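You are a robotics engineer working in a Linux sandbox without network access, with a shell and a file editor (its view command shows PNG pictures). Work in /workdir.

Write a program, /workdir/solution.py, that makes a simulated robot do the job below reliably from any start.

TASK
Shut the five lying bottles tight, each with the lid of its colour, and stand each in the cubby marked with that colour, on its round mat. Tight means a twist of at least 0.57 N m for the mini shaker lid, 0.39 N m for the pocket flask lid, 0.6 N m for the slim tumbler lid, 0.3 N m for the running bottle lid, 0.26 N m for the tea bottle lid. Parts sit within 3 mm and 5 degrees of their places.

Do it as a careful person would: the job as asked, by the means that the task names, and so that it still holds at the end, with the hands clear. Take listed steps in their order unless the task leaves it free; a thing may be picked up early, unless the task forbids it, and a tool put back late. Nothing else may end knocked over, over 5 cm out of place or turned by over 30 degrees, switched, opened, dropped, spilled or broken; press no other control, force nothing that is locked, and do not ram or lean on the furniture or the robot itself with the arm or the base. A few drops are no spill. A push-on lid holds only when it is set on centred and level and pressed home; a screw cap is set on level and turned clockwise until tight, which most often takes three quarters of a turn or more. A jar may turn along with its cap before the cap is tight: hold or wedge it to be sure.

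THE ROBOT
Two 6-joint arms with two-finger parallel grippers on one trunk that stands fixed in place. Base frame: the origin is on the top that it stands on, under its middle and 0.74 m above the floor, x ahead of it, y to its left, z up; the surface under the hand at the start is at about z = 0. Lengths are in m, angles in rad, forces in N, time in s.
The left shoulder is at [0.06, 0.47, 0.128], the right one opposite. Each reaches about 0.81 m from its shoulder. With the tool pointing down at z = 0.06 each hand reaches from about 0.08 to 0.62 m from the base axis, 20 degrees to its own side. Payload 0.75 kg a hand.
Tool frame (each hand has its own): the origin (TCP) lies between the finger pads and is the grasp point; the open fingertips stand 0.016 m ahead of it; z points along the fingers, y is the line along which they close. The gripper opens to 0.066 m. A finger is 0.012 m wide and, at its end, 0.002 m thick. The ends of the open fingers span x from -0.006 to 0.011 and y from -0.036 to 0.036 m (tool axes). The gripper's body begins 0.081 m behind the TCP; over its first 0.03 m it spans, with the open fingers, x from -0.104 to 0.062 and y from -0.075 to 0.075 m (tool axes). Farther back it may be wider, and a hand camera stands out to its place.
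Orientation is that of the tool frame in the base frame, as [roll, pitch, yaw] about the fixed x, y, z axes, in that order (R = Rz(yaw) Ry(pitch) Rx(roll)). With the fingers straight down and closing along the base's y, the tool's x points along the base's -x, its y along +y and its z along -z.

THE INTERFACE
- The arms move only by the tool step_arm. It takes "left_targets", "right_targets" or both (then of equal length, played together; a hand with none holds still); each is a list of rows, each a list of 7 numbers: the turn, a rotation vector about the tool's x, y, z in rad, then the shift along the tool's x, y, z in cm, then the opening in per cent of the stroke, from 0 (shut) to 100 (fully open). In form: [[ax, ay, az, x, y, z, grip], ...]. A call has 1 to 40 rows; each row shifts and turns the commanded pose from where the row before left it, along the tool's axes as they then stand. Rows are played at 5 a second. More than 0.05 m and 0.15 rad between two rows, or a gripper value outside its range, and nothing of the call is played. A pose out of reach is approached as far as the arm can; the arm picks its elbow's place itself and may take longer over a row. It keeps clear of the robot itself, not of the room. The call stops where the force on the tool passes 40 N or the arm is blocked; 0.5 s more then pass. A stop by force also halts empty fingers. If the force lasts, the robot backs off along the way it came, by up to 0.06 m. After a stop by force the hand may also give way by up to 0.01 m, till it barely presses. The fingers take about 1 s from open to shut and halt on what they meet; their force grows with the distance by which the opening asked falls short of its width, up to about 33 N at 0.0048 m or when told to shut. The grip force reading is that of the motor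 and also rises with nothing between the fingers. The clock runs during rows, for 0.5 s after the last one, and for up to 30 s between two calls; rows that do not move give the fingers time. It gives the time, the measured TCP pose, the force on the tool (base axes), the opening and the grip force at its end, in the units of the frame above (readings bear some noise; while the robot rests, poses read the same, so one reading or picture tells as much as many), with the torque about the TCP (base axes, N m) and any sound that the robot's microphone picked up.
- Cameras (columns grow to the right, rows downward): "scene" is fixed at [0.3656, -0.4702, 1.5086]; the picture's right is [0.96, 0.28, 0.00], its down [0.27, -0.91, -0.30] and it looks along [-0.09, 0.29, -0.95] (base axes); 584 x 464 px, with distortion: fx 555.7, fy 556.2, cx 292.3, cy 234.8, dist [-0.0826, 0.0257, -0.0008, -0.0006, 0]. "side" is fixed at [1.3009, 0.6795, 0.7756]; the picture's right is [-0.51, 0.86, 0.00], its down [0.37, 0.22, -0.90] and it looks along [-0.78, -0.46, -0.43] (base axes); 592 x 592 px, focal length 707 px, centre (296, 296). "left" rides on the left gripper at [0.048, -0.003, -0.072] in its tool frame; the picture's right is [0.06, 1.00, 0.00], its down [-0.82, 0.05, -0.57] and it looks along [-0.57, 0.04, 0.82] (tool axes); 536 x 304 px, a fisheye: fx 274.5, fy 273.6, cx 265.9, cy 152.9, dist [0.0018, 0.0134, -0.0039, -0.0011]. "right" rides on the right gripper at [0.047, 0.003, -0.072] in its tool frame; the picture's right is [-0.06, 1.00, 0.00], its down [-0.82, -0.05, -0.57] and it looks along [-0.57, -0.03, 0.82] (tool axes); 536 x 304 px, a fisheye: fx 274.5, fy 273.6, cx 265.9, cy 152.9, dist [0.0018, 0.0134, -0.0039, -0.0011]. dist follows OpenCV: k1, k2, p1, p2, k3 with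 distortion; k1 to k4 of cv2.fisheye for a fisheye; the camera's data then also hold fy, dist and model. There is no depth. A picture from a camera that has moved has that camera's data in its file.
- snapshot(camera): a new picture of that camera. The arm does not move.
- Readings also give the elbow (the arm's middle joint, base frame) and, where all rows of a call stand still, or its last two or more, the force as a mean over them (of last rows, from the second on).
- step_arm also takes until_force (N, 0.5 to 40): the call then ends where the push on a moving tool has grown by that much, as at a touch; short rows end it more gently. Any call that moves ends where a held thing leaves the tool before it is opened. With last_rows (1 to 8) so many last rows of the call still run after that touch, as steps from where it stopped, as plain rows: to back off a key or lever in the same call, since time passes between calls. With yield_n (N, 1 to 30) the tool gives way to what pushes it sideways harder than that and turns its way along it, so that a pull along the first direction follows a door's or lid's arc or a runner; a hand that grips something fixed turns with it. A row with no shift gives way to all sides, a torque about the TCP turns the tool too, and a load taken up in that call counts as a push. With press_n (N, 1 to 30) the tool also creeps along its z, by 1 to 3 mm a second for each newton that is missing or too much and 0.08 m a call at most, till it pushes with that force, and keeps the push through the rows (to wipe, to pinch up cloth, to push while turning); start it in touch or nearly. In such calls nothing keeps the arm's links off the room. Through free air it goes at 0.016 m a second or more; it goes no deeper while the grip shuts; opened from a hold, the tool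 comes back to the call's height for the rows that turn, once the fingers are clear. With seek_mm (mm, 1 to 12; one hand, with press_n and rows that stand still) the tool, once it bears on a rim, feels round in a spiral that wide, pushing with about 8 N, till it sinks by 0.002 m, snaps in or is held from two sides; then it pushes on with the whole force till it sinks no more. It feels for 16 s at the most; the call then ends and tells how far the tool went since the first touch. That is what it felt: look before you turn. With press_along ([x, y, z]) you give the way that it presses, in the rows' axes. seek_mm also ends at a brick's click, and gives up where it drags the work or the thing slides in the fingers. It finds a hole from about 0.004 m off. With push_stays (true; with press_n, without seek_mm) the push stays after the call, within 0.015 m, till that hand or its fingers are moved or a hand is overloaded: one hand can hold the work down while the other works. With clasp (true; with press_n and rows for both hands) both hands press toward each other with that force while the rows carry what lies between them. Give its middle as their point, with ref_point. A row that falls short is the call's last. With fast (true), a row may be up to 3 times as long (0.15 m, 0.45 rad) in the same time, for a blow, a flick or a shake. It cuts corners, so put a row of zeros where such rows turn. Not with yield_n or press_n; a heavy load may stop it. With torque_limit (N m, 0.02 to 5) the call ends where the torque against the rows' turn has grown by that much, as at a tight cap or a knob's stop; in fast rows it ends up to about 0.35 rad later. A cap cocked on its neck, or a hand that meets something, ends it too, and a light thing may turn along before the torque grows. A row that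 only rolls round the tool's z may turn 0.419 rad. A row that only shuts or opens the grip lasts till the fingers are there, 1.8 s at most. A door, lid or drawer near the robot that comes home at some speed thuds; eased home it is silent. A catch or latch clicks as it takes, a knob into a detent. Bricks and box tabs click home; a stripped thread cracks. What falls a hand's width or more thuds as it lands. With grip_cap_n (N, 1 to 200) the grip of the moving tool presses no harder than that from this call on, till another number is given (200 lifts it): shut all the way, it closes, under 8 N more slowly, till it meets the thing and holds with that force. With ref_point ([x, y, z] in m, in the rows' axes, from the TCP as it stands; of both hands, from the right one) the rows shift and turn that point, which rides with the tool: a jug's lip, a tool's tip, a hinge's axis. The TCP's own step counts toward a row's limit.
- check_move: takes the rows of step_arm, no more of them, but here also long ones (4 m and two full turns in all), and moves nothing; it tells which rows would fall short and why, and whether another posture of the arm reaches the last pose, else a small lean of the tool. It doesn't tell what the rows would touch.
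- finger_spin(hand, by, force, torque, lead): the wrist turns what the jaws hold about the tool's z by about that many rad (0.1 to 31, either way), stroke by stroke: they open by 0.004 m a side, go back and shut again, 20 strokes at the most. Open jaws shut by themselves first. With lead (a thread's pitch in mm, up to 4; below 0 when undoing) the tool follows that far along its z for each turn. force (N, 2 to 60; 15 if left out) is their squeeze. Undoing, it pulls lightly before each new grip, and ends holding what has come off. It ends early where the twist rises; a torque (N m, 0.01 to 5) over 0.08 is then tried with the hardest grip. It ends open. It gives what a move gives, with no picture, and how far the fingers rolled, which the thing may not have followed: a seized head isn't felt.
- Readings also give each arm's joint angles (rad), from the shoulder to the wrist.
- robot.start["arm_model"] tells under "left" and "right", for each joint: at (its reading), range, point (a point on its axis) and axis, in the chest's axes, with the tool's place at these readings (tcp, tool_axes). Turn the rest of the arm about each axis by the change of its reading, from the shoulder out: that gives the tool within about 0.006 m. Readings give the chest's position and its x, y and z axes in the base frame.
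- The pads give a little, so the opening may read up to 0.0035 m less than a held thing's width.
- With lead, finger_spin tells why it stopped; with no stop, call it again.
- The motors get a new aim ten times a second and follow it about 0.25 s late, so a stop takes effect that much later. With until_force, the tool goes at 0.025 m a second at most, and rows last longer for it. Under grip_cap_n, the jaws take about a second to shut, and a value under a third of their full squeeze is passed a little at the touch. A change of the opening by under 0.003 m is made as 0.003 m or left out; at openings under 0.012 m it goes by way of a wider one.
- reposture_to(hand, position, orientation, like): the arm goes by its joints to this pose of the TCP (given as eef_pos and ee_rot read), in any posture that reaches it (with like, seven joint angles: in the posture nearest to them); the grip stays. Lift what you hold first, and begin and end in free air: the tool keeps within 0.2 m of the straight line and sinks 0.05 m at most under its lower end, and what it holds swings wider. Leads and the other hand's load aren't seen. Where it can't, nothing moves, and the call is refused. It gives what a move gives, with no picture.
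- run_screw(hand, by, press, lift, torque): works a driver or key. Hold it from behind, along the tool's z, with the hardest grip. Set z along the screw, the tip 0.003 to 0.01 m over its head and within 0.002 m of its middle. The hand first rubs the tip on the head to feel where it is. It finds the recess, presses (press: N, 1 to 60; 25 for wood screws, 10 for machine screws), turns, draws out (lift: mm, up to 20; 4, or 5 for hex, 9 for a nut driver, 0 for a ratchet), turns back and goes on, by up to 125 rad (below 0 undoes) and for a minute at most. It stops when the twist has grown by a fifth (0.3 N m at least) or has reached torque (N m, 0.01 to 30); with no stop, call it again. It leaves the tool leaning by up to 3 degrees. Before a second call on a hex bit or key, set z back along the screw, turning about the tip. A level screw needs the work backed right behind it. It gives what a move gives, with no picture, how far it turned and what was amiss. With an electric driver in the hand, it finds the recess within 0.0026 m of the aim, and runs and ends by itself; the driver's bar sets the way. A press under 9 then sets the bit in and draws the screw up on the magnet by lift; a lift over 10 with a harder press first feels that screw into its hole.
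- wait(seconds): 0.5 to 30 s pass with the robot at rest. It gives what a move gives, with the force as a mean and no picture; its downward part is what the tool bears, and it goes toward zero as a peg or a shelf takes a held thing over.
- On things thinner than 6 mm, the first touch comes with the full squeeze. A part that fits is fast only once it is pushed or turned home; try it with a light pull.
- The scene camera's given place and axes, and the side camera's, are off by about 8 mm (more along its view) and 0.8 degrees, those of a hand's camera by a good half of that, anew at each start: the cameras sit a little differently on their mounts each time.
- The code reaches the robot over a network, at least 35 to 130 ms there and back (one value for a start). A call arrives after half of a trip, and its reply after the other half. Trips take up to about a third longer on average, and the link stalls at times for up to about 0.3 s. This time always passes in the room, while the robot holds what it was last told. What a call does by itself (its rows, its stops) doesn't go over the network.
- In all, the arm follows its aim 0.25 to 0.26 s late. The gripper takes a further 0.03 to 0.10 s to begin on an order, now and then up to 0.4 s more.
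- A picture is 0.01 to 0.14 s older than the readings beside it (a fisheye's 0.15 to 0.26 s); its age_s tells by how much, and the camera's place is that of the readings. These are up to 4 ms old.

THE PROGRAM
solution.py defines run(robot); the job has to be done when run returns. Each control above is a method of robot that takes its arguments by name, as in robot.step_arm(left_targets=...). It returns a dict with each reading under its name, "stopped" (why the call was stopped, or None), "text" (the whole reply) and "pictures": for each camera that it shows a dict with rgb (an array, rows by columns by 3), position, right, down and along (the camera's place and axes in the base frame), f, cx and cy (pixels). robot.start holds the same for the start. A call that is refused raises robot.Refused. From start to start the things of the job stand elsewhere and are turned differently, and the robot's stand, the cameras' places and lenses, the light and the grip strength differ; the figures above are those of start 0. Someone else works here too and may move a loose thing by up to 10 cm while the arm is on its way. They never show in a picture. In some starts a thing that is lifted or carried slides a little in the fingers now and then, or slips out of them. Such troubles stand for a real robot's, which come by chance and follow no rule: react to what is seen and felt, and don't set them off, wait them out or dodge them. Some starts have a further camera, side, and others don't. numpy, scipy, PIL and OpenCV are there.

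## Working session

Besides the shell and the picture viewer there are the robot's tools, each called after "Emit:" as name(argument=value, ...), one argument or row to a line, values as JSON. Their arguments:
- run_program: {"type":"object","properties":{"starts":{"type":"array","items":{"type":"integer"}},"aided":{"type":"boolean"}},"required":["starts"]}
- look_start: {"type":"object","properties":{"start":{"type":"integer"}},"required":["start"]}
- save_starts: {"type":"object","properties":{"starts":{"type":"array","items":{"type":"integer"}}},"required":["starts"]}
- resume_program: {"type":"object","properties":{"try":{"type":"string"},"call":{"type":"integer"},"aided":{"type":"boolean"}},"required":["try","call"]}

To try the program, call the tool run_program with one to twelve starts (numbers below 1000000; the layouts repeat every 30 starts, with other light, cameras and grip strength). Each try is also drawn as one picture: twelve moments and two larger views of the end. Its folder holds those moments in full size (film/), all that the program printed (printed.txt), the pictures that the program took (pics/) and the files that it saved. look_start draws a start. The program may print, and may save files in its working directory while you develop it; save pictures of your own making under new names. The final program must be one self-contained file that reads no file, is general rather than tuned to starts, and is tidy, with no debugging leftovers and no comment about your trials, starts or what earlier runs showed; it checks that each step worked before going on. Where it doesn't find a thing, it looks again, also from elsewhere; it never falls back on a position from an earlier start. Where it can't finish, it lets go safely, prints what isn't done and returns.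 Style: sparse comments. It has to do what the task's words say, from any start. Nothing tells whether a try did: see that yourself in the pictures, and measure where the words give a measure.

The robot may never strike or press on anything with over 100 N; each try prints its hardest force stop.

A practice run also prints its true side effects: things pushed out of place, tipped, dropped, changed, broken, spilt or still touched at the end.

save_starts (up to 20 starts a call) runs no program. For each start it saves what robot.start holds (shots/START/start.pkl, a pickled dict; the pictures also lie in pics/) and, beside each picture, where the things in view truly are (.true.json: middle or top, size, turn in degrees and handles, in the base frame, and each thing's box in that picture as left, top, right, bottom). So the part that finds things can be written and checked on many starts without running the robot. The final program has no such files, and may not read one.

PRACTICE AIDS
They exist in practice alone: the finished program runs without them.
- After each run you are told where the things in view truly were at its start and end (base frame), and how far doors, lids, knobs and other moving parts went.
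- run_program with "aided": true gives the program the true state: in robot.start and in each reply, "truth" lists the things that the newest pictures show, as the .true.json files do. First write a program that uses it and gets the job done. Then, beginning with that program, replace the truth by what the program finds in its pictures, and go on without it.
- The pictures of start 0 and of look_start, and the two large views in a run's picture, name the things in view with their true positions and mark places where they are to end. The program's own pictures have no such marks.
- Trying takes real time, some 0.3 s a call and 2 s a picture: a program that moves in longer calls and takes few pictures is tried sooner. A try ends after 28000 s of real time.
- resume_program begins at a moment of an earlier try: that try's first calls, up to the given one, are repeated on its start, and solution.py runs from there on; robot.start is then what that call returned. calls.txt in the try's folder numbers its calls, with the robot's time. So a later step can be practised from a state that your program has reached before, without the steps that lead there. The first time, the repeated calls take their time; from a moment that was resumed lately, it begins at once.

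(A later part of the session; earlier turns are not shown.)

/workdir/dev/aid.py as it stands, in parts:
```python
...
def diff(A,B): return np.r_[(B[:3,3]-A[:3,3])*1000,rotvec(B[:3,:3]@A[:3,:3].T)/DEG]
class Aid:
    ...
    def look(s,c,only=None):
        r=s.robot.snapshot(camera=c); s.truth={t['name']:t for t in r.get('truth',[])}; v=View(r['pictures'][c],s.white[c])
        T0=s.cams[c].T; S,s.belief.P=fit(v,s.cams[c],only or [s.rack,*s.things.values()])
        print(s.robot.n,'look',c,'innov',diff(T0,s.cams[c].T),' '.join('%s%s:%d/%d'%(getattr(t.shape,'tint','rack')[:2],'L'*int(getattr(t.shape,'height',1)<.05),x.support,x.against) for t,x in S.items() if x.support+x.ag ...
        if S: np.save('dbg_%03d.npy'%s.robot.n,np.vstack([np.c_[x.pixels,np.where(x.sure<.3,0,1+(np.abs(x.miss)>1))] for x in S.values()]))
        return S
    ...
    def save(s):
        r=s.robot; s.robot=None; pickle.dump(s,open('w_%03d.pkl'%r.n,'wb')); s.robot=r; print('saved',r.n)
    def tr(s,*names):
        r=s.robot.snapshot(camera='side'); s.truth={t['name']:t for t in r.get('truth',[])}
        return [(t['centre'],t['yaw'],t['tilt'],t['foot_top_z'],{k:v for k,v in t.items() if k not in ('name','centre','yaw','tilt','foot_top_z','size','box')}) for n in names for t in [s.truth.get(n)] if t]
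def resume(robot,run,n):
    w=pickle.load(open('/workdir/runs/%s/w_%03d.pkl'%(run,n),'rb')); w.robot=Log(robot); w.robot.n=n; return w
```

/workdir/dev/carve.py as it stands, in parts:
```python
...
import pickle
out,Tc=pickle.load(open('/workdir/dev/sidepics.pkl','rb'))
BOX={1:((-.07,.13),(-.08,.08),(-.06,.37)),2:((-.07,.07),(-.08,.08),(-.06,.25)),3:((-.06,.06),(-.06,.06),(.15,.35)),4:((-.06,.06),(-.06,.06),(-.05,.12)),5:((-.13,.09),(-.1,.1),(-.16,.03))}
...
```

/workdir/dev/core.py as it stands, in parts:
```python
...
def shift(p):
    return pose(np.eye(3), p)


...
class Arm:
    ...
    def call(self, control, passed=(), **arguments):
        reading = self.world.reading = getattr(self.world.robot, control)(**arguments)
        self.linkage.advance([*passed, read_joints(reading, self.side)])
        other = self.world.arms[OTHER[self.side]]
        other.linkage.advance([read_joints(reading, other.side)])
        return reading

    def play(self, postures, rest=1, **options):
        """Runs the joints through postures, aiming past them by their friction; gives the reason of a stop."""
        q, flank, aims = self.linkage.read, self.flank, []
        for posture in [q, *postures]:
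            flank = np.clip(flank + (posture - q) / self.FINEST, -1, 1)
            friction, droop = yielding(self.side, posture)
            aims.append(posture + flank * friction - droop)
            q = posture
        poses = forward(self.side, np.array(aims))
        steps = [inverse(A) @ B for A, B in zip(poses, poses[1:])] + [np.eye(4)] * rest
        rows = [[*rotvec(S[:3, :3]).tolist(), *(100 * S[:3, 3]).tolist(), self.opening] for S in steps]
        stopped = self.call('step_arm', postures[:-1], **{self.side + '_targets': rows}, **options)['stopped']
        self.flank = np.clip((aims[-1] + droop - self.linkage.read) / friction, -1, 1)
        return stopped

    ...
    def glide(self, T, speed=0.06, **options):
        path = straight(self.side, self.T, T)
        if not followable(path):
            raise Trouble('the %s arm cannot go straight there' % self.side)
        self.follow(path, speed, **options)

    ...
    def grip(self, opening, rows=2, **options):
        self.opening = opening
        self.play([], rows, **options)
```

View /workdir/pics/m.png

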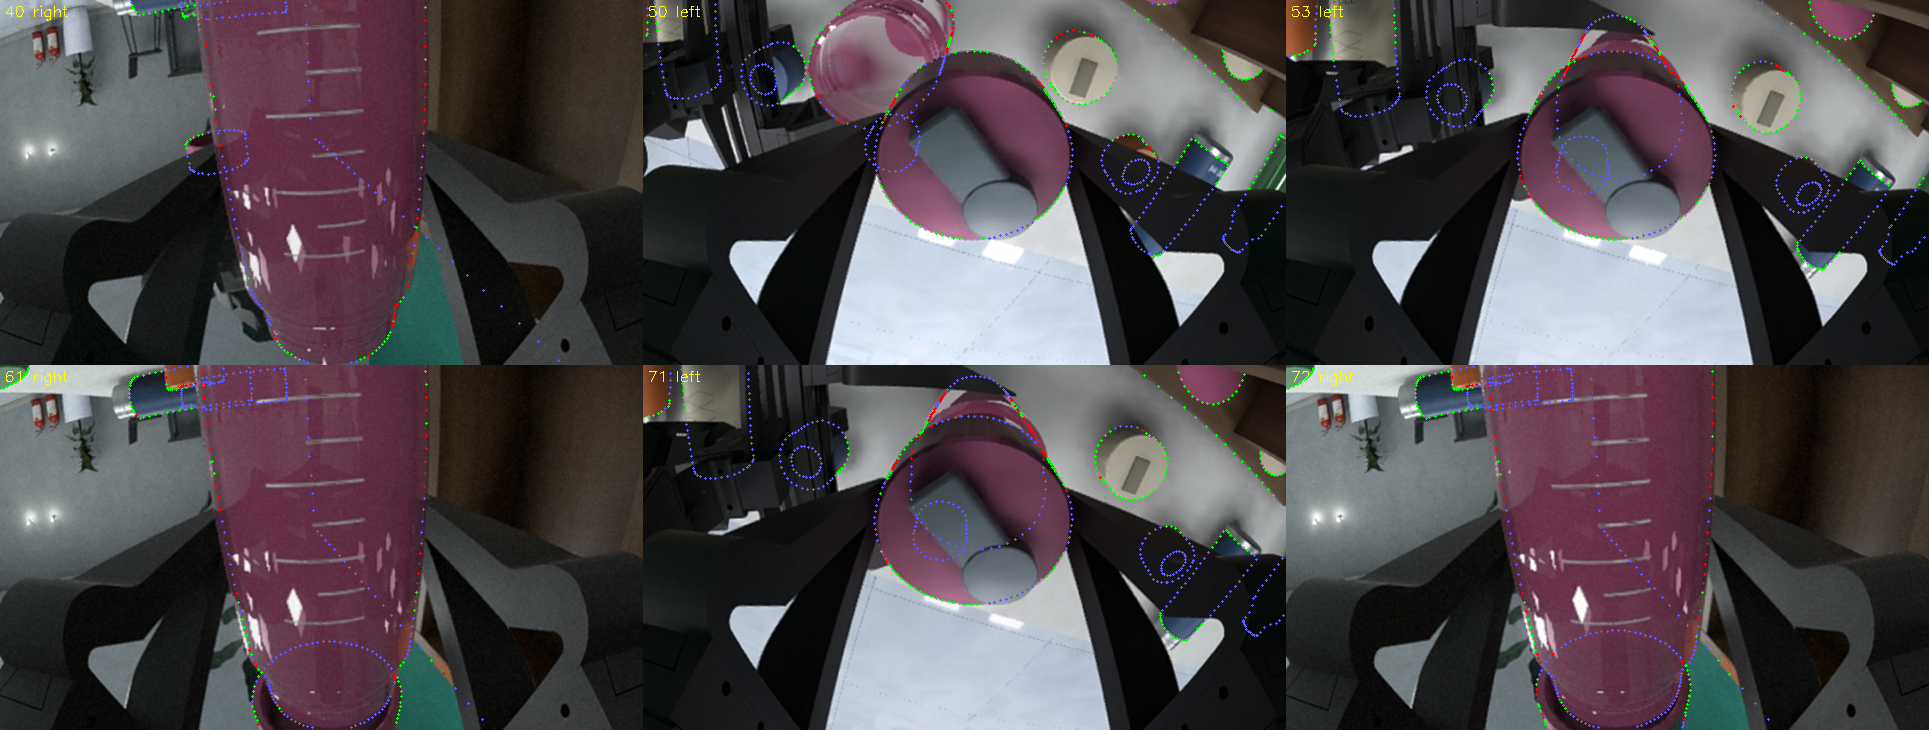

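```bash
cd /workdir; cat > solution.py <<'E'
import sys; sys.path.insert(0,'/workdir/dev')
from ex2 import *
def run(robot):
    w=resume(robot,'013_start0',62); m=MODELS['pink']; b=w.things[m.name]; lid=w.things[m.name+' lid']; H=w.arms['right']; S=w.arms['left']
    def rep(tag): print(tag,'rim',diff(b.T@shift(Z*b.shape.height),lid.T)[:5],'F',S.force,H.force,'tq',w.reading['left_ft_torque'],'q6',S.linkage.read[5].round(2),w.tr(m.name,m.name+' lid'))
    S.glide(shift(-Z*.004)@S.T); rep('near')
    c=w.reading['clock']; print(S.play([],2,press_n=6,seek_mm=5),w.reading['clock']-c); print(w.reading['text'][-500:]); rep('seek')
    w.look('right'); w.look('left'); w.save()
E
```

```text
(no output)
```

Emit:
resume_program(
  try="013_start0",
  call=62,
  aided=true,
)

```text
start 0: the program ran to its end; ended at 91 s after 6 calls; force stops 0; side effects: bottle shaker is still touched; bottle shaker/cap is still touched; picture: runs/014_start0/film.png
truly, at the start (base frame, m): mini shaker middle [0.358, -0.395, 0.028], turned 95.0 degrees; pocket flask middle [0.397, 0.337, 0.024], turned 95.0 degrees; slim tumbler middle [0.408, -0.161, 0.027], turned 103.0 degrees; running bottle middle [0.332, 0.479, 0.027], turned 101.0 degrees; tea bottle middle [0.372, -0.262, 0.026], turned 93.0 degrees; mini shaker lid middle [0.35, 0.063, 0.015], turned 98.0 degrees; pocket flask lid middle [0.422, -0.07, 0.016], turned 97.0 degrees; slim tumbler lid middle [0.328, 0.161, 0.014], turned 100.0 degrees; running bottle lid middle [0.451, 0.048, 0.018], turned 98.0 degrees; tea bottle lid middle [0.384, 0.258, 0.014], turned 94.0 degrees
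truly, at the end (base frame, m): mini shaker middle [0.352, 0.032, 0.073], turned -160.0 degrees; pocket flask middle [0.397, 0.337, 0.024], turned 95.0 degrees; slim tumbler middle [0.408, -0.161, 0.027], turned 103.0 degrees; running bottle middle [0.332, 0.479, 0.027], turned 101.0 degrees; tea bottle middle [0.372, -0.262, 0.026], turned 93.0 degrees; mini shaker lid middle [0.352, 0.032, 0.15], turned 148.0 degrees; pocket flask lid middle [0.422, -0.07, 0.016], turned 97.0 degrees; slim tumbler lid middle [0.328, 0.161, 0.014], turned 100.0 degrees; running bottle lid middle [0.451, 0.048, 0.018], turned 98.0 degrees; tea bottle lid middle [0.384, 0.258, 0.014], turned 94.0 degrees
near rim [ 3.72 -1.14  0.79 -0.61 -0.11] F [  9.8 -16.4   4. ] [-2.7 -1.5  6.8] tq [0.02, 0.1, 0.09] q6 1.38 [([0.35, 0.034, 0.073], -160.0, 1, [0.0, 0.146], {}), ([0.354, 0.031, 0.162], 148.0, 1, [0.147, 0.177], {})]
stopped in row 2 (left hand): it sank and bears again, or is held from two sides; the commanded pose is now the measured one 9.299999999999997
: 0.0528
right_gripper_force: 32.2
right_joint angles: [0.707, 0.737, 0.0, 1.517, 1.726, 1.19, -2.258]
right_elbow: [0.2472, -0.3099, 0.3098]
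left joints allow a turn about the tool's z of: [4.363, -1.571]
the left tool went since the first touch: [-0.0017, 0.0018, -0.0113]
chest position: [0.0, 0.0002, 0.128]
chest axes: [[1.0, 0.0, 0.0], [0.0, 1.0, 0.0], [0.0, 0.0, 1.0]]
stopped in row 2 (left hand): it sank and bears again, or is held from two sides; the commanded pose is now the measured one
seek rim [  0.65   1.   -12.3   -0.69  -0.72] F [  8.1 -12.5   6.5] [-1.7 -1.8 -0.1] tq [0.31, 0.32, 0.03] q6 1.39 [([0.352, 0.032, 0.073], -160.0, 0, [0.0, 0.145], {}), ([0.352, 0.032, 0.15], 148.0, 0, [0.135, 0.164], {})]
67 look right innov [ 0.38 -0.15 -0.01  0.02 -0.03 -0.05] pi:4/24 bl:26/0 piL:20/6 grL:12/0 orL:11/0
68 look left innov [-0.32  0.23  0.9  -0.06 -0.18 -0.05] ra:39/0 pi:15/58 bl:30/0 piL:45/25 blL:12/0 crL:36/1
saved 68
```

```bash
cd /workdir; cat > solution.py <<'E'
import sys; sys.path.insert(0,'/workdir/dev')
from ex2 import *
def run(robot):
    w=resume(robot,'014_start0',68); m=MODELS['pink']; b=w.things[m.name]; lid=w.things[m.name+' lid']; H=w.arms['right']; S=w.arms['left']
    def rep(tag): print(tag,'rim',diff(b.T@shift(Z*b.shape.height),lid.T)[:3],'F',S.force,'tq',w.reading['left_ft_torque'][2],w.reading['right_ft_torque'][2],'q6',S.linkage.read[5].round(3),'w',S.width,[(x[0],x[1],x[2],x[4]) for x in w.tr(m.name,m.name+' lid')])
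    def roll(a,step,**kw):
        n=int(np.ceil(abs(a)/step)); r=S.call('step_arm',left_targets=[[0,0,a/n,0,0,0,S.opening]]*n,**kw); return r['stopped']
    rep('start')
    for k in range(4):
        for j in range(2 if k==0 else 3):
            st=roll(1.,.2,torque_limit=.15); rep('turn %s'%st)
            if st: break
        if st: break
        S.grip(100,1); rep('open'); roll(-3,.4); S.grip(0,1); rep('shut')
    w.save()
    for k in range(12):
        st=roll(.03,.015); rep('inch %s'%st)
    print(w.reading['text'][-300:])
    S.grip(100,1); rep('open')
E
```

```text
(no output)
```

Emit:
resume_program(
  try="014_start0",
  call=68,
  aided=true,
)

```text
start 0: the program ran to its end; ended at 139 s after 62 calls; force stops 0; side effects: bottle shaker is still touched; picture: runs/015_start0/film.png
truly, at the start (base frame, m): mini shaker middle [0.358, -0.395, 0.028], turned 95.0 degrees; pocket flask middle [0.397, 0.337, 0.024], turned 95.0 degrees; slim tumbler middle [0.408, -0.161, 0.027], turned 103.0 degrees; running bottle middle [0.332, 0.479, 0.027], turned 101.0 degrees; tea bottle middle [0.372, -0.262, 0.026], turned 93.0 degrees; mini shaker lid middle [0.35, 0.063, 0.015], turned 98.0 degrees; pocket flask lid middle [0.422, -0.07, 0.016], turned 97.0 degrees; slim tumbler lid middle [0.328, 0.161, 0.014], turned 100.0 degrees; running bottle lid middle [0.451, 0.048, 0.018], turned 98.0 degrees; tea bottle lid middle [0.384, 0.258, 0.014], turned 94.0 degrees
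truly, at the end (base frame, m): mini shaker middle [0.355, 0.029, 0.075], turned -168.0 degrees; pocket flask middle [0.397, 0.337, 0.024], turned 95.0 degrees; slim tumbler middle [0.408, -0.161, 0.027], turned 103.0 degrees; running bottle middle [0.332, 0.479, 0.027], turned 101.0 degrees; tea bottle middle [0.372, -0.262, 0.026], turned 93.0 degrees; mini shaker lid middle [0.354, 0.032, 0.146], turned -34.0 degrees; pocket flask lid middle [0.422, -0.07, 0.016], turned 97.0 degrees; slim tumbler lid middle [0.328, 0.161, 0.014], turned 100.0 degrees; running bottle lid middle [0.451, 0.048, 0.018], turned 98.0 degrees; tea bottle lid middle [0.384, 0.258, 0.014], turned 94.0 degrees
0.146], -21.0, 2, {})]
saved 104
inch None rim [  1.66  -0.82 -15.29] F [-4.2  8.3  1.2] tq -0.3 0.52 q6 1.129 w 0.0556 [([0.351, 0.03, 0.075], -161.0, 2, {}), ([0.35, 0.032, 0.146], -22.0, 2, {})]
inch None rim [  1.64  -1.06 -15.4 ] F [-1.6  1.3 -0.1] tq 0.4 -0.1 q6 1.116 w 0.0556 [([0.352, 0.03, 0.075], -161.0, 2, {}), ([0.351, 0.032, 0.146], -22.0, 2, {})]
inch None rim [  1.5   -1.03 -15.43] F [-7.9 11.4 -0.4] tq 0.76 -0.56 q6 1.101 w 0.0556 [([0.354, 0.031, 0.076], -162.0, 2, {}), ([0.352, 0.033, 0.147], -23.0, 2, {})]
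inch None rim [  1.97  -1.71 -15.49] F [-1.2 -0.6  0. ] tq 0.72 -0.58 q6 1.067 w 0.0556 [([0.354, 0.03, 0.076], -164.0, 2, {}), ([0.353, 0.032, 0.147], -25.0, 2, {})]
inch None rim [  1.94  -1.43 -15.4 ] F [ 4.  -6.1  1.7] tq 0.89 -0.64 q6 1.046 w 0.0556 [([0.354, 0.03, 0.076], -165.0, 2, {}), ([0.353, 0.033, 0.147], -26.0, 2, {})]
inch None rim [  2.14  -1.21 -15.25] F [ 4.4 -8.5  2.5] tq 1.06 -0.79 q6 1.019 w 0.0556 [([0.355, 0.03, 0.075], -166.0, 2, {}), ([0.354, 0.032, 0.146], -27.0, 2, {})]
inch None rim [  2.3   -1.28 -15.24] F [ 2.4 -5.5  0.6] tq 1.11 -0.83 q6 0.991 w 0.0556 [([0.355, 0.03, 0.075], -166.0, 2, {}), ([0.354, 0.032, 0.146], -29.0, 2, {})]
inch None rim [  2.32  -1.37 -15.3 ] F [ 3.4 -7.5  0.9] tq 1.19 -0.88 q6 0.964 w 0.0556 [([0.355, 0.03, 0.075], -166.0, 2, {}), ([0.354, 0.032, 0.146], -30.0, 2, {})]
inch None rim [  2.    -1.39 -15.52] F [-7.5  8.5 -1.4] tq 1.01 -0.96 q6 0.927 w 0.0556 [([0.354, 0.031, 0.076], -168.0, 2, {}), ([0.354, 0.033, 0.147], -32.0, 2, {})]
inch None rim [  1.6   -1.09 -15.66] F [ 0.5 -4.2  0.3] tq 1.06 -0.77 q6 0.898 w 0.0556 [([0.355, 0.031, 0.076], -168.0, 2, {}), ([0.355, 0.033, 0.147], -33.0, 2, {})]
inch None rim [  1.66  -0.95 -15.64] F [-1.9 -0.4 -0.5] tq 1.26 -0.96 q6 0.874 w 0.0554 [([0.355, 0.031, 0.076], -168.0, 2, {}), ([0.355, 0.033, 0.147], -34.0, 2, {})]
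inch None rim [  0.97  -1.08 -15.74] F [ 3.  -6.6  1.8] tq 1.05 -0.88 q6 0.844 w 0.0554 [([0.356, 0.03, 0.076], -168.0, 2, {}), ([0.356, 0.032, 0.147], -34.0, 2, {})]
516
right_gripper_force: 28.4
right_joint angles: [0.709, 0.735, 0.0, 1.513, 1.745, 1.182, -2.251]
right_elbow: [0.246, -0.3099, 0.3111]
left joints allow a turn about the tool's z of: [3.84, -2.269]
chest position: [0.0, 0.0002, 0.128]
chest axes: [[1.0, 0.0, 0.0], [0.0, 1.0, 0.0], [0.0, 0.0, 1.0]]
open rim [  1.57   1.38 -14.42] F [-4.8  7.8 -3.6] tq 0.12 -0.15 q6 0.811 w 0.066 [([0.355, 0.029, 0.075], -168.0, 2, {}), ([0.354, 0.032, 0.146], -34.0, 2, {})]
```

```bash
cd /workdir; cut -c1-260 runs/015_start0/printed.txt | head -20
```

```text
start rim [  0.43   1.06 -11.34] F [  8.1 -12.5   6.5] tq 0.03 0.0 q6 1.388 w 0.056 [([0.352, 0.032, 0.073], -160.0, 0, {}), ([0.352, 0.032, 0.15], 148.0, 0, {})]
turn None rim [  2.28  -1.11 -12.16] F [-2.4  2.4 -1.9] tq 0.15 -0.04 q6 0.403 w 0.0558 [([0.352, 0.033, 0.073], -160.0, 1, {}), ([0.352, 0.031, 0.15], 91.0, 1, {})]
turn None rim [  0.63  -3.37 -12.51] F [-4.6  5.  -3.5] tq 0.2 0.1 q6 -0.599 w 0.0558 [([0.352, 0.033, 0.074], -160.0, 2, {}), ([0.349, 0.032, 0.149], 34.0, 2, {})]
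open rim [  1.37  -2.58 -12.6 ] F [-1.2  0.6 -1.7] tq 0.11 0.04 q6 -0.606 w 0.0658 [([0.351, 0.033, 0.073], -161.0, 1, {}), ([0.35, 0.032, 0.149], 33.0, 1, {})]
shut rim [ -2.48   0.67 -14.06] F [ 4.3 -6.8  2. ] tq -0.16 0.01 q6 2.384 w 0.0556 [([0.353, 0.032, 0.073], -161.0, 1, {}), ([0.351, 0.031, 0.149], 33.0, 1, {})]
turn None rim [  0.21   1.33 -14.36] F [-4.5  5.   0.3] tq 0.18 -0.04 q6 1.403 w 0.0556 [([0.351, 0.033, 0.074], -160.0, 1, {}), ([0.349, 0.033, 0.149], -23.0, 2, {})]
turn None rim [  1.64  -0.63 -14.84] F [-2.2  3.   0.7] tq 0.16 -0.01 q6 0.4 w 0.0556 [([0.351, 0.034, 0.074], -160.0, 2, {}), ([0.349, 0.034, 0.149], -80.0, 2, {})]
turn None rim [  0.16  -2.89 -15.7 ] F [ 4.1 -7.8  2.2] tq 0.19 -0.1 q6 -0.605 w 0.0556 [([0.352, 0.033, 0.074], -160.0, 2, {}), ([0.35, 0.034, 0.148], -138.0, 2, {})]
open rim [  0.56  -2.3  -15.47] F [-2.6  5.6 -2.9] tq -0.01 0.0 q6 -0.607 w 0.0656 [([0.352, 0.033, 0.074], -161.0, 2, {}), ([0.35, 0.034, 0.148], -138.0, 2, {})]
shut rim [ -2.93   1.65 -15.26] F [ 4.4 -5.4  2.3] tq -0.04 -0.04 q6 2.387 w 0.0554 [([0.353, 0.032, 0.074], -161.0, 2, {}), ([0.351, 0.033, 0.148], -138.0, 2, {})]
turn None rim [ -0.63   1.95 -15.82] F [-5.7  9.  -0.5] tq 0.2 -0.07 q6 1.397 w 0.0554 [([0.352, 0.033, 0.074], -161.0, 2, {}), ([0.35, 0.034, 0.148], 165.0, 2, {})]
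turn None rim [  0.79   0.31 -16.45] F [-3.4  4.  -0.5] tq 0.17 -0.15 q6 0.401 w 0.0554 [([0.353, 0.033, 0.075], -161.0, 2, {}), ([0.351, 0.034, 0.148], 108.0, 2, {})]
turn None rim [ -0.    -1.96 -16.87] F [-2.7  3.9  0.8] tq 0.17 -0.11 q6 -0.597 w 0.0554 [([0.352, 0.033, 0.075], -161.0, 2, {}), ([0.35, 0.034, 0.148], 51.0, 2, {})]
open rim [  0.55  -1.84 -15.64] F [-2.8  4.9 -4.3] tq 0.09 0.04 q6 -0.6 w 0.066 [([0.352, 0.033, 0.075], -160.0, 2, {}), ([0.35, 0.034, 0.147], 51.0, 2, {})]
shut rim [ -3.33   2.15 -14.63] F [-4.2  6.9 -0.5] tq -0.03 0.02 q6 2.387 w 0.0556 [([0.353, 0.032, 0.074], -161.0, 2, {}), ([0.351, 0.034, 0.146], 51.0, 2, {})]
turn None rim [ -0.87   2.44 -15.07] F [-0.4  1.8 -0.2] tq 0.28 -0.08 q6 1.407 w 0.0556 [([0.353, 0.032, 0.075], -161.0, 2, {}), ([0.351, 0.034, 0.146], -6.0, 2, {})]
turn stopped in row 3 (left hand): the torque grew by the amount asked; the commanded pose is now the measured one rim [  1.67  -0.87 -15.29] F [ 1.1 -1.2  0.3] tq -0.88 0.61 q6 1.132 w 0.0556 [([0.351, 0.029, 0.075], -161.0, 2, {}), ([0.349, 0.031, 0.146], -2
saved 104
inch None rim [  1.66  -0.82 -15.29] F [-4.2  8.3  1.2] tq -0.3 0.52 q6 1.129 w 0.0556 [([0.351, 0.03, 0.075], -161.0, 2, {}), ([0.35, 0.032, 0.146], -22.0, 2, {})]
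inch None rim [  1.64  -1.06 -15.4 ] F [-1.6  1.3 -0.1] tq 0.4 -0.1 q6 1.116 w 0.0556 [([0.352, 0.03, 0.075], -161.0, 2, {}), ([0.351, 0.032, 0.146], -22.0, 2, {})]
```

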